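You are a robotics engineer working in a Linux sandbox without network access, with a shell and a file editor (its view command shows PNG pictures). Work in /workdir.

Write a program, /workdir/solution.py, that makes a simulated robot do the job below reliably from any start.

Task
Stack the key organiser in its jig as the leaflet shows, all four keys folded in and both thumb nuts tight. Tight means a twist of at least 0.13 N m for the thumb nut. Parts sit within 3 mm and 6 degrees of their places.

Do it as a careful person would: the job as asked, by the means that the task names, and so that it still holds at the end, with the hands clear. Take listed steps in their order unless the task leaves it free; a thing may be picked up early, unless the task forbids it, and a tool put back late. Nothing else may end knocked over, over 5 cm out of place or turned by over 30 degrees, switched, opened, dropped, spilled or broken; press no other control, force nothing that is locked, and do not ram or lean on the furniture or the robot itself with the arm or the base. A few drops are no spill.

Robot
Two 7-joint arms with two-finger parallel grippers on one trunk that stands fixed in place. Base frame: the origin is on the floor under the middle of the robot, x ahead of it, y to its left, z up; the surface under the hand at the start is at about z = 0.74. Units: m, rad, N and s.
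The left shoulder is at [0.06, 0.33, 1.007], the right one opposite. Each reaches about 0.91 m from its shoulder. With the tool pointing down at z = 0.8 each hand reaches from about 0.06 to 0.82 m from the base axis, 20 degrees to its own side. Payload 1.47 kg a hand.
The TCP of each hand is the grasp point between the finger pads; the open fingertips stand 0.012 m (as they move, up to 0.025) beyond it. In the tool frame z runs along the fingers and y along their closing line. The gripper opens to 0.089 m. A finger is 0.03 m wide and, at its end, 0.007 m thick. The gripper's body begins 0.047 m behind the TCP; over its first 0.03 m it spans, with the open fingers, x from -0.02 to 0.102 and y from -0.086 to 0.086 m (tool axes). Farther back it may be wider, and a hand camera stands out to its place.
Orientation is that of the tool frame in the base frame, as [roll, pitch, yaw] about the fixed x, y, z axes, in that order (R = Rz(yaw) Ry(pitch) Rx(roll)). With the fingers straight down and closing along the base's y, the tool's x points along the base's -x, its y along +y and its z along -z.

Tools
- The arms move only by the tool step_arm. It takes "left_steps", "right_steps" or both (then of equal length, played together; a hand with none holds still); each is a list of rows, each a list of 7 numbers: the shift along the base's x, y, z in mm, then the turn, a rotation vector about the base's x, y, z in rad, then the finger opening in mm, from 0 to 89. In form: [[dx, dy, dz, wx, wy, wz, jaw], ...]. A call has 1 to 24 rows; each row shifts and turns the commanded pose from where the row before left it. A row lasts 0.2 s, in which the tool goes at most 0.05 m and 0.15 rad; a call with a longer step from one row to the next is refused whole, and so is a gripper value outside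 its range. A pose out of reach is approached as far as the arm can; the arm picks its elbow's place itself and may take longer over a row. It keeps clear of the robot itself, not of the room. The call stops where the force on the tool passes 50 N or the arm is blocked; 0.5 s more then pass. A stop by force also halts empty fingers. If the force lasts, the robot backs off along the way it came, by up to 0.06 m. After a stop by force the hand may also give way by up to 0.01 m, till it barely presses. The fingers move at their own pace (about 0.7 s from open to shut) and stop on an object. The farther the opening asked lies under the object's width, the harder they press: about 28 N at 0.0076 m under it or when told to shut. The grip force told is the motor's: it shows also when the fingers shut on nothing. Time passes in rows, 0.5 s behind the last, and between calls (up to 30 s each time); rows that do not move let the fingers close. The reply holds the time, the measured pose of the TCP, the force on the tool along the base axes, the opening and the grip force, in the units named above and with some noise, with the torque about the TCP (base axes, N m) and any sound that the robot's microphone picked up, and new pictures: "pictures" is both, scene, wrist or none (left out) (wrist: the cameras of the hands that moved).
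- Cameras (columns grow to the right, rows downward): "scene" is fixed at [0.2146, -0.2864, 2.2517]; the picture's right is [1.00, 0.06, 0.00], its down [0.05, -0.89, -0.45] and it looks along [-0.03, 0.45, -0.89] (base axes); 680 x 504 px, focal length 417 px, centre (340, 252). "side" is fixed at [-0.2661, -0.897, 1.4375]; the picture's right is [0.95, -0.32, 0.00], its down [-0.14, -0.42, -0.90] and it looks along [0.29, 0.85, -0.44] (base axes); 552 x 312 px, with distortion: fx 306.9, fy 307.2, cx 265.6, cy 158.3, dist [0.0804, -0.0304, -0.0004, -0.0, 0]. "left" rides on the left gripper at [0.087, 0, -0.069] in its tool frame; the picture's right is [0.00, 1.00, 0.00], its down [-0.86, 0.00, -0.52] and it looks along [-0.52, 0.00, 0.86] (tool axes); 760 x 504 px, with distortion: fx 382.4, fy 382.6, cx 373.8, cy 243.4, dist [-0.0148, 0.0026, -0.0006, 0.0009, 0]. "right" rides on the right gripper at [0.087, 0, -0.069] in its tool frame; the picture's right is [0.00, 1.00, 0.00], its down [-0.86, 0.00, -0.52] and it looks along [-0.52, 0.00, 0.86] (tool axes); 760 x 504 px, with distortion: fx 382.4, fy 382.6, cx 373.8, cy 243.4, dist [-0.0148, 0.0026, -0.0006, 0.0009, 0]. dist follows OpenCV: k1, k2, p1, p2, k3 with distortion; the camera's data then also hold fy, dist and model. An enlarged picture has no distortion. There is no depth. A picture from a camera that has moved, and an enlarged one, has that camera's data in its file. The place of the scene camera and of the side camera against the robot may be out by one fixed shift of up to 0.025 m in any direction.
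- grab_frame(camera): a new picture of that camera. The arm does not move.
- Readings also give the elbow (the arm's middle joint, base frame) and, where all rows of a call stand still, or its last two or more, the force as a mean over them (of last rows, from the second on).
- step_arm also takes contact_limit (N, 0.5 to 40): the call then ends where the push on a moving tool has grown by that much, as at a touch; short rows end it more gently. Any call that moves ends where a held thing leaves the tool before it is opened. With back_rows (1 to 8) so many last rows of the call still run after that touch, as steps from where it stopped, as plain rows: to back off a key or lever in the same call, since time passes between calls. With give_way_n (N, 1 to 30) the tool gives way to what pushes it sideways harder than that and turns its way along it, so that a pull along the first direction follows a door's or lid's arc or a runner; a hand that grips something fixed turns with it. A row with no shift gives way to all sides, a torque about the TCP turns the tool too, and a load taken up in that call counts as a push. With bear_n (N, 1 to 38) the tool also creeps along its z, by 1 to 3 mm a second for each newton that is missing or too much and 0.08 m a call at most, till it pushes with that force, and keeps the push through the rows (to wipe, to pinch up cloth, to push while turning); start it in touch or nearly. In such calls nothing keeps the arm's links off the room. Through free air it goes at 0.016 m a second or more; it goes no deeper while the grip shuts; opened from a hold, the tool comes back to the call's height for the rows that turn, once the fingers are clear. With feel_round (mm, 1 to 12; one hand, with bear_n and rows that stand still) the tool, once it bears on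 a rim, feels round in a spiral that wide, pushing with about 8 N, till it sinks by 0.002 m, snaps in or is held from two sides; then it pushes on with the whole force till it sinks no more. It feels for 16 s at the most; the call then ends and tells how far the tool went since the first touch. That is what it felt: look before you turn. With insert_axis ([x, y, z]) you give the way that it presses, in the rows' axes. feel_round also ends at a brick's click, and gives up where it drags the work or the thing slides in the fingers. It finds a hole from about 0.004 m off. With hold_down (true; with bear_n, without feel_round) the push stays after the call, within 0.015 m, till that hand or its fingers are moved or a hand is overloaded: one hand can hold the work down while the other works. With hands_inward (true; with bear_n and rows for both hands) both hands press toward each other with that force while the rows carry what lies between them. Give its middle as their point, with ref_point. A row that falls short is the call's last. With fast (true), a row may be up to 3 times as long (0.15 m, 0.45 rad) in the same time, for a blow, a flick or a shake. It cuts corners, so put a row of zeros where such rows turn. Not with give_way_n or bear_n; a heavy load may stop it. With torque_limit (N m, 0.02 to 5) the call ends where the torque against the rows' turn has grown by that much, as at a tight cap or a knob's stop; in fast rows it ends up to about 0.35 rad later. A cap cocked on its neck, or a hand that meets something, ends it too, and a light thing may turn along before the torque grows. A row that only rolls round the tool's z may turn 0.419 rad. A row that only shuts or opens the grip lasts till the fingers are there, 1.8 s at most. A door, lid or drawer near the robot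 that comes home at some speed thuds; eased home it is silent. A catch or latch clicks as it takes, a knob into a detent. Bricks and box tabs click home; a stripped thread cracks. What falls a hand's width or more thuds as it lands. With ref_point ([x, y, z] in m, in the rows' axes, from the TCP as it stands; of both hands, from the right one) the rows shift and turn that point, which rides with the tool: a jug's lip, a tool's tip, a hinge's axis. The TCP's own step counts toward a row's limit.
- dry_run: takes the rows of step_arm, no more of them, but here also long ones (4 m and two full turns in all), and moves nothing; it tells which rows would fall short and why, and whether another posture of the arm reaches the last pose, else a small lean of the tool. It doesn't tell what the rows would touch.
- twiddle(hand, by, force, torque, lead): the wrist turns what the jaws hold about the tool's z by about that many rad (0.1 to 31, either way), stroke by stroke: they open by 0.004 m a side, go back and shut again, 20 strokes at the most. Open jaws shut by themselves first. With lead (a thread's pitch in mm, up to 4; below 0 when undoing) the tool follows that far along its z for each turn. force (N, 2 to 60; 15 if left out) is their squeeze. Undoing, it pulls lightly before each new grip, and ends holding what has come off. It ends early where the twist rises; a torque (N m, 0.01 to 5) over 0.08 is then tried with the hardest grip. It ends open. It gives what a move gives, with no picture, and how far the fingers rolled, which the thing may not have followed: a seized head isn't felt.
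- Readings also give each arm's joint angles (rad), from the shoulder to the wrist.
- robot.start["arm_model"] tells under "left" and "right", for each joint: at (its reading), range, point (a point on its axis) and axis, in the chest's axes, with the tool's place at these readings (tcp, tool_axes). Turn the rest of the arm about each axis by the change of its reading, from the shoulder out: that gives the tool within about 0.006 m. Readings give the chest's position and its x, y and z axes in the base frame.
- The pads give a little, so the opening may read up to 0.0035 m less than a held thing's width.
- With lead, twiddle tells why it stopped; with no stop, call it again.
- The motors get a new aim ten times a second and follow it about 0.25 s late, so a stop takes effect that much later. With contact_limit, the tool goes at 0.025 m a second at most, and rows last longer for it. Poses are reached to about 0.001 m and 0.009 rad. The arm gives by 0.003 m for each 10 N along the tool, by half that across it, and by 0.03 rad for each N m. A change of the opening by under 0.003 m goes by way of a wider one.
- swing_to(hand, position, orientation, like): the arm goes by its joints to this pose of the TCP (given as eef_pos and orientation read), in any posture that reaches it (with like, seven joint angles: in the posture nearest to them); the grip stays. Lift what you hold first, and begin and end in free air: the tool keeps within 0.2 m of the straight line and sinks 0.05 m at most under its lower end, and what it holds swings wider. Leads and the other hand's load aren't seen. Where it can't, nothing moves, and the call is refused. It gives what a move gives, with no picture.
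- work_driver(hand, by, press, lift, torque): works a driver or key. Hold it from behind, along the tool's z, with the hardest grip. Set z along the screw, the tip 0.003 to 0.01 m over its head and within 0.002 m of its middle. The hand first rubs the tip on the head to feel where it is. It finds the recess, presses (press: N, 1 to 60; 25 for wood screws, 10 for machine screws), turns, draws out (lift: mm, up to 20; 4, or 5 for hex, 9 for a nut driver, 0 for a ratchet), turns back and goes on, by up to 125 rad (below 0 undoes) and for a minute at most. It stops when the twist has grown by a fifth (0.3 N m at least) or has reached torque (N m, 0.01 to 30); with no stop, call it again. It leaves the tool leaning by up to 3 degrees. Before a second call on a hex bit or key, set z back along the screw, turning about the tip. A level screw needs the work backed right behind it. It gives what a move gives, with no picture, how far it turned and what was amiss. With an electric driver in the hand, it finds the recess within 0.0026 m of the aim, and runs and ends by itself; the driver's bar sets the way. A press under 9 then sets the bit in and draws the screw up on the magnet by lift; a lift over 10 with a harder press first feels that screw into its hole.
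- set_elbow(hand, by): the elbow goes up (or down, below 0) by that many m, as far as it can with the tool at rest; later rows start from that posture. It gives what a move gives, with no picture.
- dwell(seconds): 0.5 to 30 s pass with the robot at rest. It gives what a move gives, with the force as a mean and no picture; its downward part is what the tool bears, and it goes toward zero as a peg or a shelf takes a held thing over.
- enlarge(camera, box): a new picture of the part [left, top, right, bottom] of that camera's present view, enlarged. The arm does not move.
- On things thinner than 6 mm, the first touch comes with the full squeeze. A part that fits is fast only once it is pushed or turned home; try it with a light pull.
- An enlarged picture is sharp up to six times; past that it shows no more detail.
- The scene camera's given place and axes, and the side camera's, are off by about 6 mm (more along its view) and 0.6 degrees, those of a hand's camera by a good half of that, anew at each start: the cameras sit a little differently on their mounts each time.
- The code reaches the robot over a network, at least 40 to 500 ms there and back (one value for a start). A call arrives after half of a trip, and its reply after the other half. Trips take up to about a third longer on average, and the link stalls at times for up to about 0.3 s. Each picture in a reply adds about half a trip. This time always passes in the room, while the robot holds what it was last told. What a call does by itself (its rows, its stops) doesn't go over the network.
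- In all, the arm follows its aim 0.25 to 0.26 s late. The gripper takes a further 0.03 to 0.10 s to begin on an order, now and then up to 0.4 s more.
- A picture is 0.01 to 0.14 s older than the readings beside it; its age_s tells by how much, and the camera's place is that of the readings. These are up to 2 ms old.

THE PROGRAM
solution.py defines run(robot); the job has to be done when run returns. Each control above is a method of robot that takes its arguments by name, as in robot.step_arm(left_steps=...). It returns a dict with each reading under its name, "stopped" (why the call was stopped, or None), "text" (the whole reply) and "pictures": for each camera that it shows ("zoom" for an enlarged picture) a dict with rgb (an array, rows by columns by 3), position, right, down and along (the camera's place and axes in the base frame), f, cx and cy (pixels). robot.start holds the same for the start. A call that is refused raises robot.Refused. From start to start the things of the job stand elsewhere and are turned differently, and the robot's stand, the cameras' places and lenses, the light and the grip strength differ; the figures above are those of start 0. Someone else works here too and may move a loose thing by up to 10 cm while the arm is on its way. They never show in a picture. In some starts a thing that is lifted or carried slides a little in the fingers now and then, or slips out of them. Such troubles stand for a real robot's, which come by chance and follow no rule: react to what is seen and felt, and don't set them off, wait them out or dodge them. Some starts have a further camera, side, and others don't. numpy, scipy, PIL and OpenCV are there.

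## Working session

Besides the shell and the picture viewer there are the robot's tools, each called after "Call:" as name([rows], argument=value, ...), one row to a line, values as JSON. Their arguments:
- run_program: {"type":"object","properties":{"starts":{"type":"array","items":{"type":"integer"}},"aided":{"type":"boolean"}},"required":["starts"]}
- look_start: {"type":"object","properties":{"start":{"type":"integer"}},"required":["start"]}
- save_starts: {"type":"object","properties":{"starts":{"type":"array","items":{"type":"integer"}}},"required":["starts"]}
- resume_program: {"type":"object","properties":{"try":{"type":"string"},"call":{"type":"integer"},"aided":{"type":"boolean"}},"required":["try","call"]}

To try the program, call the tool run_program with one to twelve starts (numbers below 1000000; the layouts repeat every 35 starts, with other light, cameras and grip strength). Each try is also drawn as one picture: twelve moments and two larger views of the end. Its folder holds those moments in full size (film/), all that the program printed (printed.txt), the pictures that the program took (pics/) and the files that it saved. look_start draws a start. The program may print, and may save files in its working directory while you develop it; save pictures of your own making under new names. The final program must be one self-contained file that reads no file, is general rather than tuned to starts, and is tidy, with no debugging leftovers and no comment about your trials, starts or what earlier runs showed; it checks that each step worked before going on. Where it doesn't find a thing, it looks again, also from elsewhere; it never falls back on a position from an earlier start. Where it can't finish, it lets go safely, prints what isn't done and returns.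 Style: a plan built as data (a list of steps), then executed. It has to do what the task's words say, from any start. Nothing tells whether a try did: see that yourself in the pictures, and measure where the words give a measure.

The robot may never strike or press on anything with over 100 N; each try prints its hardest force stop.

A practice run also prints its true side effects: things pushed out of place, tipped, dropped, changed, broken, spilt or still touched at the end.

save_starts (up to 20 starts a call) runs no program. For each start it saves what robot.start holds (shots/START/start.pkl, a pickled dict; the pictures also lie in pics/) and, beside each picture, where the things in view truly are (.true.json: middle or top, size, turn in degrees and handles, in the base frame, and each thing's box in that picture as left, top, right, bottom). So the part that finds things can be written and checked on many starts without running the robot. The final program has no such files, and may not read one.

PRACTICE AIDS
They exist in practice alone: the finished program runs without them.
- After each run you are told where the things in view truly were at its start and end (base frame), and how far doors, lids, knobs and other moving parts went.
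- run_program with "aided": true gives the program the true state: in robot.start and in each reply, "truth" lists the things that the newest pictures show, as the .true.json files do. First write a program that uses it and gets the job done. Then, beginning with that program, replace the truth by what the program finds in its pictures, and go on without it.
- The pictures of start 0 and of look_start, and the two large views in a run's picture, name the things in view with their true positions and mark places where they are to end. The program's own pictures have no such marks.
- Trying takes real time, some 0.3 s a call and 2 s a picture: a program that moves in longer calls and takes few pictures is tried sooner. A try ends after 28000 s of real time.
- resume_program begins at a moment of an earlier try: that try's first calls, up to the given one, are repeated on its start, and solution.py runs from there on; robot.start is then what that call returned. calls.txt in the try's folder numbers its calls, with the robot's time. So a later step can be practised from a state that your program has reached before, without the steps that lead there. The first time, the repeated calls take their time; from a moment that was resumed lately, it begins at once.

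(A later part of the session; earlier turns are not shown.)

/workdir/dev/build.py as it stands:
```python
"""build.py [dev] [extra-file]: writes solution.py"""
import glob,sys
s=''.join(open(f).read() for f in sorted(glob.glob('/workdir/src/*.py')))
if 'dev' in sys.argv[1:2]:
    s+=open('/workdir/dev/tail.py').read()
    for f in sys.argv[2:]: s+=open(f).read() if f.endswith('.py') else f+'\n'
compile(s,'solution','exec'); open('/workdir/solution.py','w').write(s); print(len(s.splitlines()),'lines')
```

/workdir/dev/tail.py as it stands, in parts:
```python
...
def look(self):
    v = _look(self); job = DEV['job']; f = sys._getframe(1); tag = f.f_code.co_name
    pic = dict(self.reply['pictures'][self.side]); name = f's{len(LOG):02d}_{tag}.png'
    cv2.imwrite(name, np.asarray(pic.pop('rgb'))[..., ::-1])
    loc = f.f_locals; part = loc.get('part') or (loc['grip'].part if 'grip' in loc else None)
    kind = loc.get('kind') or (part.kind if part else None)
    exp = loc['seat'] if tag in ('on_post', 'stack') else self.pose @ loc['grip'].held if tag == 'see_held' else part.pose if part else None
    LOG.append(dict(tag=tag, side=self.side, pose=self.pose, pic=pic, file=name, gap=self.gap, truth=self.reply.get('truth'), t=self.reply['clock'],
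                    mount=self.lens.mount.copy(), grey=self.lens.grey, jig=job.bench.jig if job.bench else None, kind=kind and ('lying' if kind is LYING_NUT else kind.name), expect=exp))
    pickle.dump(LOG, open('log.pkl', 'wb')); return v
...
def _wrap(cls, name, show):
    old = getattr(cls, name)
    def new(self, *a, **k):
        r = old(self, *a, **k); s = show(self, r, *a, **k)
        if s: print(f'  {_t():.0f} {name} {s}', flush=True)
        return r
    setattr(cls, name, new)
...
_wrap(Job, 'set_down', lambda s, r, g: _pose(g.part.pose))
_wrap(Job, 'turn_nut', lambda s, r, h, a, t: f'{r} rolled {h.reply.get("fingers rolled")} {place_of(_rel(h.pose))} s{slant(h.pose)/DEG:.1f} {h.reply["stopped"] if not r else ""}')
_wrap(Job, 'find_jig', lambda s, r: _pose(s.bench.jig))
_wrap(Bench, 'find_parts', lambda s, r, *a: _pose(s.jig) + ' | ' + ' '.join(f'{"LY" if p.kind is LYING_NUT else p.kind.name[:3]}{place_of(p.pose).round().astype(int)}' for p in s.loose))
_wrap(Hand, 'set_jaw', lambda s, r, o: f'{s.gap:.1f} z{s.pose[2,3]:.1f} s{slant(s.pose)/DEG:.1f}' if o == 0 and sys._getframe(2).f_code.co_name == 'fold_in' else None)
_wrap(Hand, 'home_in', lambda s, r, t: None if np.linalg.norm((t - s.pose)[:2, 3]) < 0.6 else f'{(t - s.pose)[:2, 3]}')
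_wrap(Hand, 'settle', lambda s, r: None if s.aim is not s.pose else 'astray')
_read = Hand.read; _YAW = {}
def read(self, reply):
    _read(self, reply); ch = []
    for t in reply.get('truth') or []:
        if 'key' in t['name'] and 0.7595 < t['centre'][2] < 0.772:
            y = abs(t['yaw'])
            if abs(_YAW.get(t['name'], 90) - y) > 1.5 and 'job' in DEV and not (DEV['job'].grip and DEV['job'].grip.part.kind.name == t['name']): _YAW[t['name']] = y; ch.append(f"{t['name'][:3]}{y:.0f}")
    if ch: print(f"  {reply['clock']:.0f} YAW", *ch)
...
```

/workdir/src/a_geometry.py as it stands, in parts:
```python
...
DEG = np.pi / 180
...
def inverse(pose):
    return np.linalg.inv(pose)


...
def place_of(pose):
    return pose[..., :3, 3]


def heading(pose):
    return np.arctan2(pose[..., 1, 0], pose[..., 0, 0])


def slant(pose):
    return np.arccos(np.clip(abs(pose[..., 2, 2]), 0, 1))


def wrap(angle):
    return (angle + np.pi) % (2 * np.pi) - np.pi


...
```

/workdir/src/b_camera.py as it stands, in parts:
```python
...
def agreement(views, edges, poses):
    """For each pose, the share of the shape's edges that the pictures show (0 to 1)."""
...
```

```bash
cd /workdir; cat src/d_find.py src/e_bench.py
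```

```text
# ---------------------------------------------------------------- finding things

def ramp(value, zero, one):
    return np.clip((value - zero) / (one - zero), 0, 1)


def woodiness(hsv, tolerance):
    hue, saturation, bright = np.moveaxis(hsv, -1, 0)
    return ramp(abs(hue - 34), tolerance + 3, tolerance) * ramp(saturation, 0.15, 0.25) * ramp(bright, 0.15, 0.25)


def likeness(kind, hsv):
    """How well colours suit a kind of part (0 to 1)."""
    hue, saturation, bright = np.moveaxis(hsv, -1, 0)
    (middle, half), (low, high) = kind.hue, kind.saturation
    off = abs((hue - middle + 180) % 360 - 180)
    return (ramp(off, half + 1.5, half - 1.5) * ramp(saturation, low - 0.08, low) * ramp(saturation, high + 0.2, high)
            * ramp(bright, 0.08, 0.16))


def level_grid(frame, xs, ys, z):
    """Points of a level grid in a frame; rows run along its x."""
    x, y = np.meshgrid(xs, ys, indexing="ij")
    return carry(frame, np.dstack([x, y, np.full(x.shape, z - frame[2, 3])]))


def box_filter(image, length, width, angle):
    """The mean of an image over a turned box round each pixel."""
    size = int(np.hypot(length, width) / 2) + 1
    x, y = np.mgrid[-size:size + 1, -size:size + 1]
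    along, across = x * np.cos(angle) + y * np.sin(angle), y * np.cos(angle) - x * np.sin(angle)
    kernel = ramp(abs(along), length / 2 + 0.5, length / 2 - 0.5) * ramp(abs(across), width / 2 + 0.5, width / 2 - 0.5)
    return cv2.filter2D(image.astype(np.float32), -1, kernel / kernel.sum(), borderType=cv2.BORDER_CONSTANT)


def spot_jig(view):
    """The jig's pose, if the picture shows its wooden frame round the dark bottom bar."""
    cell = 3.0
    grid = level_grid(np.eye(4), np.arange(100, 1000, cell), np.arange(-900, 900, cell), JIG_TOP)
    hsv, seen = view.colours(grid)
    wood = woodiness(hsv, 12) * seen
    dark = (1 - wood) * ramp(hsv[..., 1] * hsv[..., 2], 0.35, 0.2) * seen
    peaks = []
    for angle in np.arange(0, 180, 5) * DEG:
        inner, outer = (box_filter(wood, length / cell, width / cell, angle) for length, width in ((122, 32), (164, 48)))
        frame = (outer * 164 * 48 - inner * 122 * 32) / (164 * 48 - 122 * 32)
        score = np.minimum(frame, box_filter(dark, 106 / cell, 17 / cell, angle))
        at = np.unravel_index(score.argmax(), score.shape)
        peaks.append((score[at], angle, at))
    score, angle, at = max(peaks)
    if score < 0.65:
        return None
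    rough = shift(*grid[at][:2], TABLE) @ turn(z=angle)
    pose = best_of([view], JIG_EDGES[::3], spread_round(rough, 5, 1.0, np.arange(-4, 5) * DEG))
    pose = adjust([view], JIG_EDGES, lambda by: nudged(pose, by), [3, 3, 5, 0.01, 0.01, 0.03])
    corners = carry(pose, [[x, y, JIG_TOP - TABLE] for x in (-80, 0, 80) for y in (-25, 25)])
    if agreement([view], JIG_EDGES, pose) < 0.4 or not view.colours(corners)[1].all():
        return None
    angle = heading(pose)
    if np.cos(angle - np.arctan2(pose[1, 3], pose[0, 3]) - 90 * DEG) < 0:
        angle += np.pi
    return shift(pose[0, 3], pose[1, 3], TABLE) @ turn(z=angle)


def spot_leaflet(views, jig):
    """The pose of the leaflet that leans behind the jig: first the line of its foot, then its ends."""
    foot = LEAFLET_EDGES[:, 0, 2] < 0.1
    lines = np.array([jig @ shift(y=-y) @ turn(z=yaw * DEG) for y in np.arange(60, 220, 1.5) for yaw in np.arange(-12, 12, 0.5)])
    line = best_of(views, LEAFLET_EDGES[foot], lines)
    poses = np.array([line @ shift(x, y) for x in np.arange(-150, 150, 1.0) for y in (0, 3, 6)])
    return best_of(views, LEAFLET_EDGES[~foot], poses)


def calibrate(views, jig, jig_spread):
    """Fits a hand camera's mount, and the jig's pose, to pictures of the jig. Returns the latter."""
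    lens = views[0].lens
    starts = []
    for view in views:
        rough = best_of([view], JIG_EDGES[::3], spread_round(jig, 12, 1.0, np.array([-1.0, 0.0, 1.0]) * DEG))
        starts.append(adjust([view], JIG_EDGES, lambda by: nudged(rough, by), [3, 3, 4, 0.01, 0.01, 0.03], reaches=(5, 3)))

    def pose_for(by):
        lens.mount = nudged(MOUNT, by)
        return jig @ shift(by[6], by[7]) @ turn(z=by[8])

    spread = [4, 4, 4, 0.008, 0.008, 0.008, jig_spread, jig_spread, jig_spread / 200]
    return adjust(views, JIG_EDGES, pose_for, spread, starts)


def table_grey(view, jig):
    """The colour of the bare table round the jig in a picture."""
    pixels = view.project(level_grid(jig, np.arange(-150, 150, 4.0), np.arange(-60, 150, 4.0), TABLE))
    rgb = sample(view.rgb, pixels)[sample(view.clear, pixels) > 0.5]
    rgb = rgb[(rgb.min(axis=1) > 40) & (rgb.max(axis=1) < 1.4 * rgb.min(axis=1))]
    return np.median(rgb, axis=0)


def evidence(view, kind, pose):
    """How well one picture shows a part at a pose (0 to 1); None if it doesn't cover the place."""
    hsv, seen = view.colours(carry(pose, kind.face))
    if seen.mean() < 0.4:
        return None
    return float(agreement([view], kind.edges, pose) * ramp(likeness(kind, hsv)[seen].mean(), 0.1, 0.6))


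def colour_spots(view, kind, frame, xs, ys):
    """Poses at which a picture shows a patch of a part's colour and size, on a level grid in a frame."""
    cell, grid = xs[1] - xs[0], level_grid(frame, xs, ys, RIB)
    hsv, seen = view.colours(grid)
    like = likeness(kind, hsv) * seen
    if kind is SPACER:
        white = hsv[..., 2] * (1 - hsv[..., 1])
        around = ndimage.percentile_filter(white[::2, ::2], 45, size=int(20 / cell))
        like = like * ramp(white / (cv2.resize(around, white.shape[::-1]) + 0.05), 1.1, 1.3)
    long = kind is TOP_BAR
    angles = np.arange(0, 180, 5) * DEG if long else [0.0]
    inner = np.array([110, 19] if long else [0.8 * kind.width] * 2) / cell
    outer = inner + 24 / cell
    share = inner.prod() / outer.prod()
    scores = np.array([(box_filter(like, *inner, angle) - box_filter(like, *outer, angle)) / (1 - share) for angle in angles])
    score, found = scores.max(axis=0), []
    for _ in range(14):
        at = np.unravel_index(score.argmax(), score.shape)
        if score[at] < 0.22:
            break
        angle = heading(frame) + angles[scores[:, at[0], at[1]].argmax()]
        found.append(shift(*grid[at][:2], RIB - kind.height) @ turn(z=angle))
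        score[np.linalg.norm(grid - grid[at], axis=-1) < (80 if long else 16)] = 0
    return found


def fit_lying(views, kind, pose, rise=0.0, tilt=0.0):
    """Refines the pose of a part that lies about there, with its height and tilt free by so much."""
    spread = [3, 3, rise, tilt, tilt, 0.2 * bool(kind.symmetry)]
    return adjust(views, kind.edges, lambda by: nudged(pose, by), spread)


def fit_resting(views, kind, pose):
    """Fits a part's height too; unless it is high up, it lies on the table, a board or a rib."""
    free = fit_lying(views, kind, pose, rise=5)
    if free[2, 3] > RIB + 3:
        return free
    supports = sorted((TABLE, BOARD, RIB), key=lambda z: abs(z - free[2, 3]))[:2]
    fits = [fit_lying(views, kind, guess) for guess in along_sight(views[-1], kind, free[None], supports)]
    return best_of(views, kind.edges, np.array(fits))


def along_sight(view, kind, poses, heights):
    """The poses slid along a camera's lines of sight to other heights."""
    ray = place_of(poses) + [0, 0, kind.height] - place_of(view.camera)
    slid = np.repeat(poses[None], len(heights), axis=0)
    slid[..., :3, 3] += ray * ((np.asarray(heights)[:, None] - poses[:, 2, 3]) / ray[:, 2])[..., None]
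    return slid.reshape(-1, 4, 4)


def right_way_round(views, kind, pose):
    """A key's square head fits four ways: the blade tells which."""
    if kind.symmetry != 1:
        return pose
    ways = np.array([pose @ turn(z=(quarter + off) * DEG) for quarter in range(0, 360, 90) for off in range(-8, 9, 2)])
    return ways[np.argmax(agreement(views, blade(), ways) + agreement(views, kind.edges, ways))]


def certainty(views, kind, pose):
    """How surely the pictures show a part at a pose (0 to 1); None if none of them covers the place."""
    shown = sorted((value for value in (evidence(view, kind, pose) for view in views) if value is not None), reverse=True)
    return np.mean((shown + [0.6 * shown[0]])[:2]) if shown else None


def sight(views, kind, frame, xs, ys):
    """Possible poses of parts of a kind, each with its certainty."""
    found = []
    yaws = {TOP_BAR: np.arange(-4, 5, 2), LYING_NUT: np.arange(0, 180, 12)}.get(
        kind, np.arange(0, 90, 10) if kind.symmetry else np.zeros(1)) * DEG
    for view in views:
        for guess in colour_spots(view, kind, frame, xs, ys):
            tops = view.project(np.array([place_of(pose) for _, pose in [(0, guess)] + found]) + [0, 0, kind.height])
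            if any(sure > 0.72 and np.linalg.norm(top - tops[0]) < 8 for (sure, _), top in zip(found, tops[1:])):
                continue
            rough = best_of([view], kind.edges[::2], spread_round(guess, 4 if kind.symmetry else 6, 1.0, yaws))
            if agreement([view], kind.edges, rough) < 0.3:
                continue
            poses = along_sight(view, kind, spread_round(rough, 1.5, 0.75), np.arange(TABLE, 785, 4))
            pose = fit_resting(views, kind, right_way_round(views, kind, best_of(views, kind.edges, poses)))
            sure = certainty(views, kind, pose) or 0.0
            found.append((sure, pose))
            if 0.45 < sure < 0.78:
                leaning = fit_lying(views, kind, pose, rise=3, tilt=0.3)
                if slant(leaning) > 8 * DEG:
                    found.append(((certainty(views, kind, leaning) or 0.0) - 0.03, leaning))
    return found


def find_near(views, kind, pose):
    """How well close pictures show a part that should lie about there (0 to 1), and its pose.

    It is taken to rest as was thought, unless another height, or else a tilt, fits plainly better."""
    view, middle = views[-1], shift(z=kind.height / 2)
    yaws = np.array(range(0, 180, 9) if kind is LYING_NUT else range(-12, 13, 3) if kind.symmetry else [0]) * DEG
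    rough = right_way_round([view], kind, best_of([view], kind.edges[::2], spread_round(pose, 5, 1.0, yaws)))
    heights = along_sight(view, kind, spread_round(level(rough), 0.5, 0.5), pose[2, 3] + np.arange(-16, 17, 4))
    fits = [fit_lying(views, kind, rough), fit_resting(views, kind, best_of(views, kind.edges, heights))]
    if agreement(views, kind.edges, np.array(fits)).max() < 0.68 and kind is not LYING_NUT:
        tilts = [turn(*tilt * np.array([np.cos(way), np.sin(way)])) for tilt in np.arange(10, 51, 10) * DEG
                 for way in np.arange(0, 360, 30) * DEG]
        tilted = np.vstack([spread_round(level(rough) @ middle @ tilt @ inverse(middle), 3, 1.5) for tilt in tilts])
        fits.append(fit_lying(views, kind, best_of([view], kind.edges[::2], tilted), rise=4, tilt=0.1))
    merit = agreement(views, kind.edges, np.array(fits)) - 0.05 * np.arange(len(fits))
    pose = fits[merit.argmax()]
    hsv, _ = view.colours(carry(pose, kind.face))
    like = likeness(kind, hsv).mean()
    mistaken = like < 0.1 or kind in KEYS and max(likeness(key, hsv).mean() for key in KEYS) > like + 0.4
    return merit.max() * (not mistaken), pose


def grain(view, pose):
    """The direction of a board's grain round a pose; its ribs run that way."""
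    steps = np.arange(-35, 35, 0.5)
    hsv, seen = view.colours(level_grid(shift(*place_of(pose)), steps, steps, BOARD))
    wood = ndimage.binary_erosion(seen & (woodiness(hsv, 14) > 0.5), iterations=5)
    fine = ndimage.gaussian_laplace(np.log(hsv[..., 2] + 0.02), 1.5)
    along_x, along_y = np.gradient(fine)
    slope = (along_x + 1j * along_y)[wood]
    return np.angle(np.sum(slope ** 2 / (abs(slope) ** 2 + 1e-12))) / 2 + 90 * DEG


def find_held(view, kind, pose):
    """The pose of a held part, which may have slid along the pads and tipped between them; None if it isn't seen."""
    edges = HELD_NUT_EDGES if kind is NUT else kind.edges
    moves = np.array(list(itertools.product(range(-10, 11), range(-5, 6), range(-30, 31, 6))), float)
    poses = np.array([pose @ shift(x, 0, z) @ turn(y=pitch * DEG) for x, z, pitch in moves])
    merit = agreement([view], edges, poses) * (1 - 0.1 * np.tanh(np.linalg.norm(moves / [3, 3, 6], axis=1)))
    tops = place_of(inverse(view.pose) @ poses @ shift(z=kind.height))
    rough, spin = poses[np.argmax(merit * (tops[:, 2] < 0.5))], 0.03 * bool(kind.symmetry)
    fits = [adjust([view], edges, lambda by: nudged(pose, by), [0.7, 0.5, 0.3, 0, 0, spin]),
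            adjust([view], edges, lambda by: nudged(rough, by), [1.5, 0.5, 1.5, 0, 0.02, spin])]
    stayed, slid = agreement([view], edges, np.array(fits))
    return fits[int(slid > stayed + 0.03)] if max(stayed, slid) > 0.25 else None


def find_swung(view, kind, seat):
    """The pose of a key that lies on its seat, whichever way it has swung round the post."""
    poses = spread_round(seat, 0.8, 0.8, np.arange(-100, 100, 0.5) * DEG)
    pose = poses[np.argmax(agreement([view], blade(), poses) + agreement([view], kind.edges, poses))]
    return adjust([view], kind.edges, lambda by: nudged(pose, by), [0.5, 0.5, 0, 0, 0, 0.03])


def find_on_post(view, kind, seat):
    """The pose of a part on its post: at the seat unless it is plainly higher or cocked; None if it isn't there."""
    yaws = {0: [0], 1: range(-12, 13, 2), 2: [-1, 0, 1]}[kind.symmetry]
    play, lowest = (0.5, 2.0) if kind is NUT else (1.2, 4.0)
    tilts = [turn(y=pitch * DEG) for pitch in (0, -7, 7, -14, 14)] + [turn(x=roll * DEG) for roll in (-10, 10)]
    lifts = np.arange(lowest, POST_TOP + 1.5 - seat[2, 3])
    seated = spread_round(seat, play, play / 3, np.multiply(yaws, DEG))
    higher = np.vstack([spread_round(seat @ tilt, 0.8 * play, 0.8 * play, lifts=lifts) for tilt in tilts])
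    poses = np.vstack([seated, higher])
    merit = agreement([view], kind.edges, poses) - 0.05 * (np.arange(len(poses)) >= len(seated))
    hsv, _ = view.colours(carry(poses[merit.argmax()], kind.face))
    return poses[merit.argmax()] if merit.max() > 0.33 and likeness(kind, hsv).mean() > 0.15 else None
# ---------------------------------------------------------------- the bench

XS, YS = np.arange(-480.0, 420.0), np.arange(-300.0, 300.0)     # the mapped area, in the jig's frame
GEAR_HEIGHT = 170.0                                             # what is allowed for other people's things


@dataclass(eq=False)
class Part:
    kind: Kind
    pose: np.ndarray
    laid_down: bool = False                 # whether it has been put on the table to be taken afresh

    def outline(self):
        return carry(self.pose, self.kind.edges[:, 0])


def hand_shape(width, gap):
    """Points under the fingers, as they shut from gap to width, and under the gripper and its camera."""
    def patch(xs, ys, z, step):
        x, y = (np.linspace(low, high, int((high - low) / step) + 2) for low, high in (xs, ys))
        return np.array([(a, side * b, z) for a in x for b in y for side in (1, -1)])

    half = gap / 2
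    fingers = [patch((-15, 15), (width / 2, half + 7), 0, 3), patch((-15, 15), (half + 8, half + 14), -12, 5),
               patch((-8, 8), (half + 15, half + 30), -50, 6)]
    body = [patch((-8, 8), (0, 54 + gap / 3), -64, 12), patch((-28, 28), (0, 52), -66, 14),
            patch((40, 108), (0, 14), -88, 14), patch((-58, -30), (0, 25), -102, 14), patch((-40, 40), (0, 54), -140, 20)]
    return np.vstack(fingers), np.vstack(body)


class Relief:
    """How high things stand on the table, millimetre by millimetre."""

    def __init__(self, jig, ground, solids):
        self.to_grid = shift(-XS[0], -YS[0], TABLE) @ inverse(jig)
        self.heights = ground.copy()
        for solid in solids:
            points = carry(self.to_grid, solid)
            mask = np.zeros(ground.shape, np.uint8)
            cv2.fillConvexPoly(mask, cv2.convexHull(points[:, 1::-1].round().astype(np.int32)), 1)
            self.heights = np.maximum(self.heights, mask * points[:, 2].max())
        self.close = ndimage.maximum_filter(self.heights, 3)
        self.wide = ndimage.maximum_filter(self.heights, 21) + 6

    def depths(self, heights, poses, points):
        """How deep in the relief each point lies at each pose."""
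        x, y, z = np.moveaxis(carry(self.to_grid @ poses, points), -1, 0)
        rows, columns = (np.clip(at.round().astype(int), 0, size - 1) for at, size in zip((x, y), heights.shape))
        return heights[rows, columns] - z

    def lift(self, poses, fingers):
        """How far each pose has to rise till the fingers are clear."""
        return self.depths(self.close, poses, fingers).max(axis=-1)

    def crowding(self, poses, body):
        """A cost for coming near to things with the gripper's body."""
        near, inside = ((self.depths(heights, poses, body) > 0).sum(axis=-1) for heights in (self.wide, self.close))
        return 2 * np.sqrt(near) + 5 * np.sqrt(inside)


class Bench:
    """What is known to stand on the table. The jig's x runs to the left along the posts, its y to the robot."""

    def __init__(self, jig):
        self.jig = jig
        self.loose, self.stacked = [], []
        self.phantoms = []                  # parts that a close look did not find
        self.ground = np.full((len(XS), len(YS)), TABLE)
        self.bare = np.ones(self.ground.shape, bool)

    def map_ground(self, views):
        """Finds the bare table, the wooden boards, the leaflet and dark gear that stands about."""
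        grid = level_grid(self.jig, XS[1::2], YS[1::2], BOARD)
        hsv, seen = map(np.array, zip(*[view.colours(grid) for view in views]))
        looks = seen.sum(axis=0)
        bare = (seen & (hsv[..., 1] < 0.17) & (hsv[..., 2] > 0.5)).sum(axis=0) > 0.5 * looks
        wood = (seen * woodiness(hsv, 12)).sum(axis=0) > 0.4 * looks
        wood[np.ix_(abs(XS[1::2]) < 92, abs(YS[1::2]) < 36)] = False
        wood = ndimage.binary_opening(ndimage.binary_fill_holes(ndimage.binary_closing(wood, iterations=2)), np.ones((15, 15)))
        gear = (~seen | (hsv[..., 2] < 0.72) & (hsv[..., 1] * hsv[..., 2] < 0.2)).all(axis=0) & (looks > 0)
        front = np.flatnonzero(bare[abs(XS[1::2]) < 150].mean(axis=0) > 0.5).max(initial=0)
        gear[:, front:] = gear[abs(XS[1::2]) < 110] = False
        gear = ndimage.binary_opening(ndimage.binary_fill_holes(gear), np.ones((15, 15)))
        heights = np.select([gear, wood], [TABLE + GEAR_HEIGHT, BOARD], TABLE)
        self.ground, self.bare = (np.kron(coarse, np.ones((2, 2))) for coarse in (heights, bare))
        x, y, _ = np.moveaxis(level_grid(inverse(spot_leaflet(views, self.jig)) @ self.jig, XS, YS, TABLE), -1, 0)
        slope = np.minimum((5 - y) * np.tan(LEAFLET_SLOPE), LEAFLET_LENGTH * np.sin(LEAFLET_SLOPE) + 5)
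        self.ground = np.maximum(self.ground, TABLE + slope * (abs(x) < LEAFLET_WIDTH / 2 + 1))

    def find_parts(self, views, wanted):
        """Looks for the kinds of part in the list, each as often as it is listed; what is out of sight is kept."""
        xs, ys = np.arange(XS[0], XS[-1], 1.5), np.arange(-220, 260, 1.5)
        kinds = sorted(set(wanted) | ({LYING_NUT} if NUT in wanted else set()), key=lambda kind: kind.height)
        sightings = [(sure, Part(kind, pose)) for kind in kinds for sure, pose in sight(views, kind, self.jig, xs, ys)]
        for part in self.loose:
            sure = certainty(views, part.kind, part.pose)
            sightings.append((0.6 if sure is None else sure + 0.02, part))
        self.loose = []
        for sure, part in sorted(sightings, key=lambda sighting: -sighting[0] * self.trust(sighting[1])):
            lacking = sum(kind.name == part.kind.name for kind in wanted) > len(self.named(part.kind))
            if sure > 0.3 and lacking and self.has_room(part):
                self.loose.append(part)

    def trust(self, part):
        return 0.5 ** sum(other.kind is part.kind and distance(other.pose, part.pose) < 12 for other in self.phantoms)

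    def on_jig(self, part):
        x, y, _ = place_of(inverse(self.jig) @ part.pose)
        return abs(x) < 100 and abs(y) < 35 and part.pose[2, 3] > BOARD

    def named(self, kind):
        return [part for part in self.loose if part.kind.name == kind.name]

    def has_room(self, part):
        """Whether a part could be there: not inside another thing, and not in the air unless over the jig."""
        x, y, _ = place_of(inverse(self.jig) @ part.pose)
        ground = self.ground[abs(XS - x).argmin(), abs(YS - y).argmin()]
        if ground > RIB + 15 or part.pose[2, 3] > RIB + 8 and not self.on_jig(part):
            return False
        middle = place_of(part.pose) + [0, 0, part.kind.height / 2]
        for other in self.loose + self.stacked:
            x, y, z = carry(inverse(other.pose), [middle])[0]
            beside = np.hypot(x - np.clip(x, other.kind.extent[0] + 9, other.kind.extent[1] - 9), y) > 10
            if not beside and (other in self.loose or z < other.kind.height):
                return False
        return True

    def relief(self, *without):
        solids = [carry(self.jig, JIG_EDGES[:, 0])]
        solids += [carry(self.jig, spots(3, POST_TOP - TABLE, [x])) for x in (POST_SPAN, -POST_SPAN)]
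        solids += [part.outline() for part in self.loose + self.stacked if part not in without]
        return Relief(self.jig, self.ground, solids)

    def free_spot(self, part):
        """A pose on the bare table before the jig with room for a part and the fingers beside it."""
        free = self.bare * (self.relief(part).close <= TABLE)
        low, high = part.kind.extent
        room = ndimage.uniform_filter(free, (int(high - low + 45), 70))
        merit = room - 1e-4 * np.hypot(XS[:, None], 3 * (YS - 85)) - ((abs(XS[:, None]) > 200) | (abs(YS - 100) > 50))
        row, column = np.unravel_index(merit.argmax(), merit.shape)
        return self.jig @ shift(XS[row], YS[column]), (low + high) / 2
```

```bash
cd /workdir; cat src/f_grip.py; cat dev/t_real.py dev/t_show.py dev/rp.py
```

```text
# ---------------------------------------------------------------- choosing a grip

SPARE = 6.0                                 # reach that an arm keeps in hand
ROLL_MARGIN = 25 * DEG
OPENING = 9.0                               # how much wider than a part the fingers open
DETOUR = 9.0                                # the cost of setting a part down to take it afresh
HOPELESS = 60.0                             # the cost of a grip that isn't worth trying
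PITCHES = np.array([0, 2, 4, 6, 9, 12, 15, 18, 21, 24, 27, -2, -4, -6, -9, -12, -15, -18, -21, -24, -27]) * DEG
SLIDES = np.array([0.0, 4.0, -4.0, 8.0, -8.0])


@dataclass
class Grip:
    """A way to take a part."""
    cost: float
    hand: Hand
    part: Part
    pose: np.ndarray                        # of the hand as it shuts
    direct: bool                            # whether it can go on to its seat in this grip
    held: np.ndarray = None                 # the pose of the part in the hand


def holds(kind):
    """Poses of the hand in a part's frame, by yaw, pitch and slide along the pads."""
    yaws = np.arange(0, 360, 180 if kind.symmetry else 10) * DEG
    spins = np.array([turn(z=yaw) @ DOWN for yaw in yaws])
    pitches = np.array([turn(y=pitch) for pitch in PITCHES])
    slides = np.array([shift(x=slide) for slide in SLIDES])
    return spins[:, None, None] @ pitches[:, None] @ slides


def as_held(kind, pose):
    """A part's pose in the hand once the pads have centred it and squared it to themselves."""
    pitched = shift(pose[0, 3], 0, pose[2, 3]) @ turn(y=np.arctan2(pose[0, 2], pose[2, 2]))
    return pitched @ turn(z=np.pi * (kind.symmetry and pitched[:3, 0] @ pose[:3, 0] < 0))


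def judge(hand, relief, kind, poses, tipping, drop=0.0):
    """Makes poses of the hand at a part fit the arm's reach and the room. Returns costs, poses and lifts."""
    shape = poses.shape[:-2]
    poses, tipped = hand.within_reach(poses.reshape(-1, 4, 4), SPARE)
    fit = (tipped <= tipping) & (abs(hand.roll_at(poses) - np.pi) < np.pi - ROLL_MARGIN)
    cost, lift = np.full(len(poses), np.inf), np.zeros(len(poses))
    fingers, body = hand_shape(kind.width, kind.width + OPENING)
    lift[fit] = np.maximum(relief.lift(poses[fit], fingers) - drop, -kind.depth)
    poses[:, 2, 3] += lift
    bite = kind.height - lift[fit] - kind.width / 2 * abs(poses[fit, 2, 1])
    cost[fit] = ((tipped[fit] / (2 * DEG)) ** 2 + 10 * ramp(bite, min(kind.height, 6), 0) ** 2 + 100 * ramp(bite, 1.0, -1.0)
                 + relief.crowding(poses[fit], body) + ramp(hand.spare_reach(poses[fit]), 30, SPARE) / 2)
    return cost.reshape(shape), poses.reshape(*shape, 4, 4), lift.reshape(shape)


def plan_grip(bench, hand, part, seat, misses, near=None):
    """The best way for a hand to take a part that is to go to a seat: unlike those that missed, and near a pose."""
    kind, relief = part.kind, bench.relief(part)
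    ways = holds(kind)
    pitches = PITCHES[:, None]
    cost, poses, lift = judge(hand, relief, kind, level(part.pose) @ ways, 10 * DEG)
    cost += (pitches / np.where(pitches > 0, 12 * DEG, 9 * DEG)) ** 2 + (SLIDES / (10 if kind.symmetry else 4)) ** 2
    cost += 0.2 * abs(hand.roll_at(poses) - np.pi)
    closing = poses[..., :3, 1]
    cost += (closing @ part.pose[:3, 2] / (8 * DEG)) ** 2
    if kind is SPACER and abs(part.pose[2, 3] - RIB) < 1 and not bench.on_jig(part):
        cost += (closing @ part.pose[:3, 0] / (13 * DEG)) ** 4             # across its rib, whose ends stick out
    for miss in misses:
        cost += 3 * (distance(poses, miss) < 15) * ramp(abs(poses[..., :3, 0] @ miss[:3, 0]), 0.8, 1)
    if near is not None:
        cost += 3 * np.linalg.norm(poses[..., :3, :3] - near[:3, :3], axis=(-2, -1))
    onward, seated, seat_lift = judge(hand, relief, kind, seat @ ways, 5 * DEG, kind.drop)
    if kind is NUT:
        onward += (slant(seated) / (15 * DEG)) ** 2
    if kind.symmetry != 1:
        best = onward.argmin(axis=0)[None]
        onward, seat_lift = (np.take_along_axis(values, best, axis=0) for values in (onward, seat_lift))
    onward = onward + np.where(abs(poses[..., 2, 1]) > np.sin(4 * DEG), np.inf, 0)
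    if kind is LYING_NUT:
        onward, cost = onward + np.inf, cost + np.where(abs(pitches) < 20 * DEG, np.inf, 0)
    detour = 5 * DETOUR if part.laid_down else DETOUR
    total = cost + np.minimum(onward, detour)
    at = np.unravel_index(total.argmin(), total.shape)
    direct = onward[at] < detour
    extra = max(np.broadcast_to(seat_lift, lift.shape)[at] - lift[at], 0) if direct else 0
    return Grip(total[at], hand, part, raised(poses[at], extra), direct)


def plan_arrival(bench, hand, part, held, targets):
    """The best of the poses that a held part may take. Returns its cost, the hand's pose and its lift there."""
    relief = bench.relief(part)
    poses, tipped = hand.within_reach(targets @ inverse(held), SPARE)
    poses[:, :3, 3] += place_of(targets) - place_of(poses @ held)
    fingers, body = hand_shape(part.kind.width, part.kind.width + OPENING)
    lift, roll = relief.lift(poses, fingers), hand.roll_at(poses)
    cost = ((tipped / (2 * DEG)) ** 2 + np.maximum(lift - part.kind.drop, 0) ** 2
            + relief.crowding(poses, body) + ramp(hand.spare_reach(poses), 30, SPARE) / 2
            + 0.2 * abs(roll - hand.roll_at(hand.aim)) + 100 * (abs(roll - np.pi) > np.pi - 0.6 * ROLL_MARGIN))
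    return cost.min(), poses[cost.argmin()], lift[cost.argmin()]


def alike(kind, pose):
    """All poses in which a part sits as it does in this one."""
    return np.array([pose @ turn(z=yaw * DEG) for yaw in range(0, 360, {0: 10, 1: 360, 2: 180}[kind.symmetry])])


import sys; runs=sys.argv[1:]; sys.argv[1:]=['0']
exec(open('t_plan.py').read().split('for n in map')[0])
ims=[]
for run in runs:
    V,J=views(run); job=Job(FakeRobot,ALL); b=job.bench=Bench(J); S=stations(V); b.map_ground(S); b.find_parts(S,ALL); out=[]
    im=hmap(b.relief().heights); ims.append(im); print(run,'leaflet',place_of(inverse(J)@spot_leaflet(S,J)),' '.join(f'{p.kind.name[:3]}{place_of(p.pose).round().astype(int)}' for p in b.loose))
    for h in job.hands: h.lens.grey=1 if any(v.side==h.side for v in S) else None
    for st in PLAN:
        if st.action is not Job.stack: continue
        kind,post,z=st.arguments; seat=job.seat(post,z); s=kind.name[:2]+':'
        for k in range(3):
            try: g=job.choose_grip(kind,seat)
            except Mishap as m: s+='FAIL'; break
            s+=short(g); job.busy=[g.hand]; g.hand.aim=g.pose; part=g.part
            if g.direct:
                c,p,lf_=plan_arrival(b,g.hand,part,g.held,alike(kind,seat)); tilt=slant(p@g.held)/DEG
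                s+=(f'[c{c:.0f}]' if c>4 else '')+(f'[t{tilt:.0f}]' if tilt>1.5 else '')+(f'[b{g.part.kind.height-g.held[2,3]:.1f}]' if g.part.kind.height-g.held[2,3]<2.9 else ''); part.pose=seat; b.loose.remove(part); b.stacked.append(part); break
            spot,mid=b.free_spot(part); part.pose=spot@shift(-mid); s+='>'; part.laid_down=True
            if part.kind is LYING_NUT: part.kind=NUT
        out.append(s)
    print('   ',' '.join(out),flush=True)
mont(ims,2,w=750,h=500)
"t_show.py run:idx ... : crop round the expected part, with expected (red) and fitted (green) outlines"
from rp import *
C={}; ims=[]
for a in sys.argv[1:]:
    run,idx=a.split(':')
    if run not in C: C[run]=views(run)
    V,J=C[run]
    for i in idx.split(','):
        v=V[int(i)]; l=v.l; k=KIND[l['kind']]; E=l['expect']
        if v.tag=='see_held': r=find_held(v,k,E)
        elif v.tag in('on_post','stack'): r=find_on_post(v,k,E)
        else: r=find_near([v],k,E)[1]
        S=3; im=draw(v,k.edges,E,col=(0,0,255),S=S)
        if r is not None: im=draw(v,k.edges,r,im,S=S)
        c=(v.project(place_of(E))*S).astype(int); w=200
        im=cv2.copyMakeBorder(im,w,w,w,w,0)[c[1]:c[1]+2*w,c[0]:c[0]+2*w]
        im=(255*(im/255.)**0.65).astype('u1'); cv2.putText(im,f'{run[-2:]}:{i} {v.tag}',(4,16),0,0.5,(0,255,255)); ims.append(im)
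        T=[t for t in l['truth'] or [] if KIND.get(t['name']) and KIND[t['name']].name==k.name]
        if T:
            t=min(T,key=lambda t:distance(tpose(t),E)); F=v.pose if v.tag=='see_held' else E
            print(a[:11],i,v.tag,k.name,'exp',place_of(inverse(F)@E),'fit',None if r is None else place_of(inverse(F)@r),'true',place_of(inverse(F)@tpose(t)),'tilt',t['tilt'],'yaw',t['yaw'],'gap',round(v.gap,1),'agree %.2f'%agreement([v],k.edges,E),'' if r is None else '%.2f s%.0f'%(agreement([v],k.edges,r),slant(r)/DEG))
mont(ims,min(4,len(ims)),w=400,h=400)
"replay helpers"
import pickle,glob,sys,time,os,numpy as np,cv2
sys.path.insert(0,'/workdir/dev')
from mont import mont
np.set_printoptions(suppress=True,linewidth=220,precision=1)
exec(compile(''.join(open(f).read() for f in sorted(glob.glob('/workdir/src/*.py'))),'src','exec'),globals())
KIND={'red key':RED_KEY,'blue key':BLUE_KEY,'yellow key':YELLOW_KEY,'green key':GREEN_KEY,'white spacer':SPACER,'spacer':SPACER,'orange top bar':TOP_BAR,'top bar':TOP_BAR,'thumb nut':NUT,'lying':LYING_NUT}
ALL=[RED_KEY,BLUE_KEY,YELLOW_KEY,GREEN_KEY,SPACER,SPACER,TOP_BAR,NUT,NUT]
def views(run):
    d=f'/workdir/runs/{run}'; L=pickle.load(open(d+'/log.pkl','rb')); lens={}
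    for l in L: lens[l['side']]=Lens(l['mount'],l['grey'])
    V=[]
    for l in L:
        v=View(dict(l['pic'],rgb=cv2.imread(d+'/'+l['file'])[...,::-1]),l['pose'],l['gap'],lens[l['side']]); v.l=l; v.gap=l['gap']; v.side=l['side']; v.tag=l['tag']; V.append(v)
    for side in lens:
        if lens[side].grey is None:
            W=[v for v in V if v.side==side and v.l['jig'] is not None]; J=L[-1]['jig']
            J=calibrate(W,J,0.3 if len(lens)>1 else 10); L[-1]['jig']=J; lens[side].grey=np.mean([table_grey(v,J) for v in W if v.pose[2,3]>900],axis=0)
    return V,L[-1]['jig']
def stations(V): return [v for v in V if v.tag=='look_from' and v.l['jig'] is not None and v.pose[2,3]>900][:4]
def tpose(t):
    k=KIND[t['name']]; c=np.array(t['centre'])*1000
    P=shift(*c)@turn(z=t['yaw']*DEG)@shift(-15.7 if k.symmetry==1 else 0,0,-k.height/2)
    for z in (740,748,756,758.3,763.3,766.3,771.3):
        if abs(P[2,3]-z)<0.9: P[2,3]=z
    return P
def draw(v,edges,pose,im=None,col=(0,255,0),S=1):
    if im is None: im=cv2.resize(v.rgb.astype('u1')[...,::-1],None,fx=S,fy=S,interpolation=cv2.INTER_CUBIC)
    px,n,seen=v.trace(edges,pose)
    for p in px[seen]: cv2.circle(im,tuple(((p+.5)*S-.5).round().astype(int)),0,col,-1)
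    return im
def hmap(H):
    im=cv2.applyColorMap(np.clip(np.sqrt(np.maximum(H-740,0))*16,0,255).astype('u1').T.copy(),cv2.COLORMAP_TURBO); return im
class FakeRobot:
    class Refused(Exception): pass
    start={s+k:v for s,y in(('left',.2),('right',-.2)) for k,v in {'_eef_pos':[.4,y,1.0],'_orientation':[3.14,0,0],'_finger_gap':.089,'_joint angles':[0]*7}.items()}
```

```bash
cd /workdir/dev; python3 - <<'E'
s=open('tail.py').read()
s=s.replace("tag in ('on_post', 'stack')","tag in ('on_post', 'already_on')")
a=s.index("_wrap(Job, 'turn_nut'"); b=s.index("_wrap(Job, 'find_jig'")
s=s[:a]+"""_wrap(Job, 'screw', lambda s, r, n, t: f'{r} torque {t}')
_wrap(Job, 'straddle', lambda s, r, p, h: f'{r.side[0]} {place_of(inverse(p.pose) @ r.pose)} s{slant(r.pose)/DEG:.1f}')
_wrap(Job, 'jog', lambda s, r, h, z: f'{h.pose[2,3]-z:.1f}')
_wrap(Job, 'swing_back', lambda s, r, k, a: f'{k.kind.name} {a/DEG:.1f}')
_swung = find_swung
def find_swung(view, kind, seat):
    p = _swung(view, kind, seat); print(f'  swung {kind.name} {wrap(heading(p)-heading(seat))/DEG:.1f} agree {agreement([view], kind.edges, p):.2f}'); return p
"""+s[b:]
a=s.index("_wrap(Hand, 'set_jaw'"); b=s.index("_wrap(Hand, 'home_in'")
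s=s[:a]+s[b:]
s=s.replace("    _read(self, reply); ch = []\n","    _read(self, reply); ch = []\n    if 'fingers rolled' in reply: print(f\"  {reply['clock']:.0f} twiddle {reply['fingers rolled']} {reply['stopped'] or ''} s{slant(self.pose)/DEG:.1f}\", flush=True)\n")
open('tail.py','w').write(s)
E
sed -i "s/v.tag in('on_post','stack')/v.tag in('on_post','stack','already_on')/" t_show.py
(timeout 500 python3 t_show.py 019_start105:59 019_start110:45,52 ) 2>&1 | tail; 
```

```text
019_start10 59 see_held thumb nut exp [0.1 0.  1.7] fit [-0.3 -0.1  1.6] true [ 0.1 -0.3  1.7] tilt 0 yaw 10.0 gap 16.7 agree 0.45 0.54 s0
019_start11 45 see_held thumb nut exp [-0.2  0.   3.6] fit [-0.1 -0.   2.2] true [1.8 0.2 0.5] tilt 1 yaw -83.0 gap 17.1 agree 0.51 0.54 s5
019_start11 52 see_held thumb nut exp [-0.1  0.   0.4] fit [ 0.1 -0.   0.5] true [-0.3 -0.4  0.7] tilt 0 yaw 160.0 gap 17.8 agree 0.55 0.54 s0
```

```bash
cd /workdir/dev; ls ../runs; timeout 550 python3 t_real.py 019_start96 016_start61 016_start66 2>&1 | tail; nproc
```

```text
003_start0
004_start0
005_start0
006_start0
007_start0
008_start0
009_start0
010_start36
010_start37
010_start38
010_start39
010_start40
010_start41
010_start42
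010_start43
010_start44
010_start45
010_start46
010_start66
011_start0
012_start0
013_start0
014_start0
015_start0
016_start43
016_start48
016_start61
016_start66
017_start47
017_start70
017_start75
017_start78
018_start0
019_start105
019_start110
019_start113
019_start96
020_start110
021_start110
019_start96 leaflet [ 32.  -97.5   0. ] spa[ 677 -163  756] spa[ 676 -223  756] blu[735 206 756] thu[ 880 -191  740] yel[597 214 756] top[ 732 -194  756] thu[ 597 -189  748] gre[689 209 756] red[643 211 756]
    re:L2 bl:L21x-8(5) sp:R12 sp:R6 ye:L2 gr:L18x4 to:R15x5 th:L6 th:R28(40)[b1.9]
016_start61 leaflet [ 33.  -97.5   0. ] spa[ 677 -163  756] spa[ 676 -223  756] thu[ 597 -189  748] blu[735 206 756] thu[ 879 -191  740] yel[598 213 756] top[ 732 -194  756] gre[689 208 756] red[644 211 756]
    re:L2 bl:L21x-8(5) sp:R12 sp:R6 ye:L2 gr:L18x4 to:R15x5 th:L6 th:R27(25)[b2.3]
016_start66 leaflet [ -47.9 -140.2    0. ] spa[591 284 756] spa[634 242 756] thu[536 484 740] thu[694 403 740] blu[388 594 756] yel[287 499 756] top[652 303 756] gre[354 562 756] red[320 531 756]
    re:L0 bl:L0 sp:L0 sp:L0 ye:L0 gr:L0 to:L0 th:L0 th:L0x-4
2
```

```bash
cd /workdir; python3 dev/build.py dev
```

```text
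1453 lines
```

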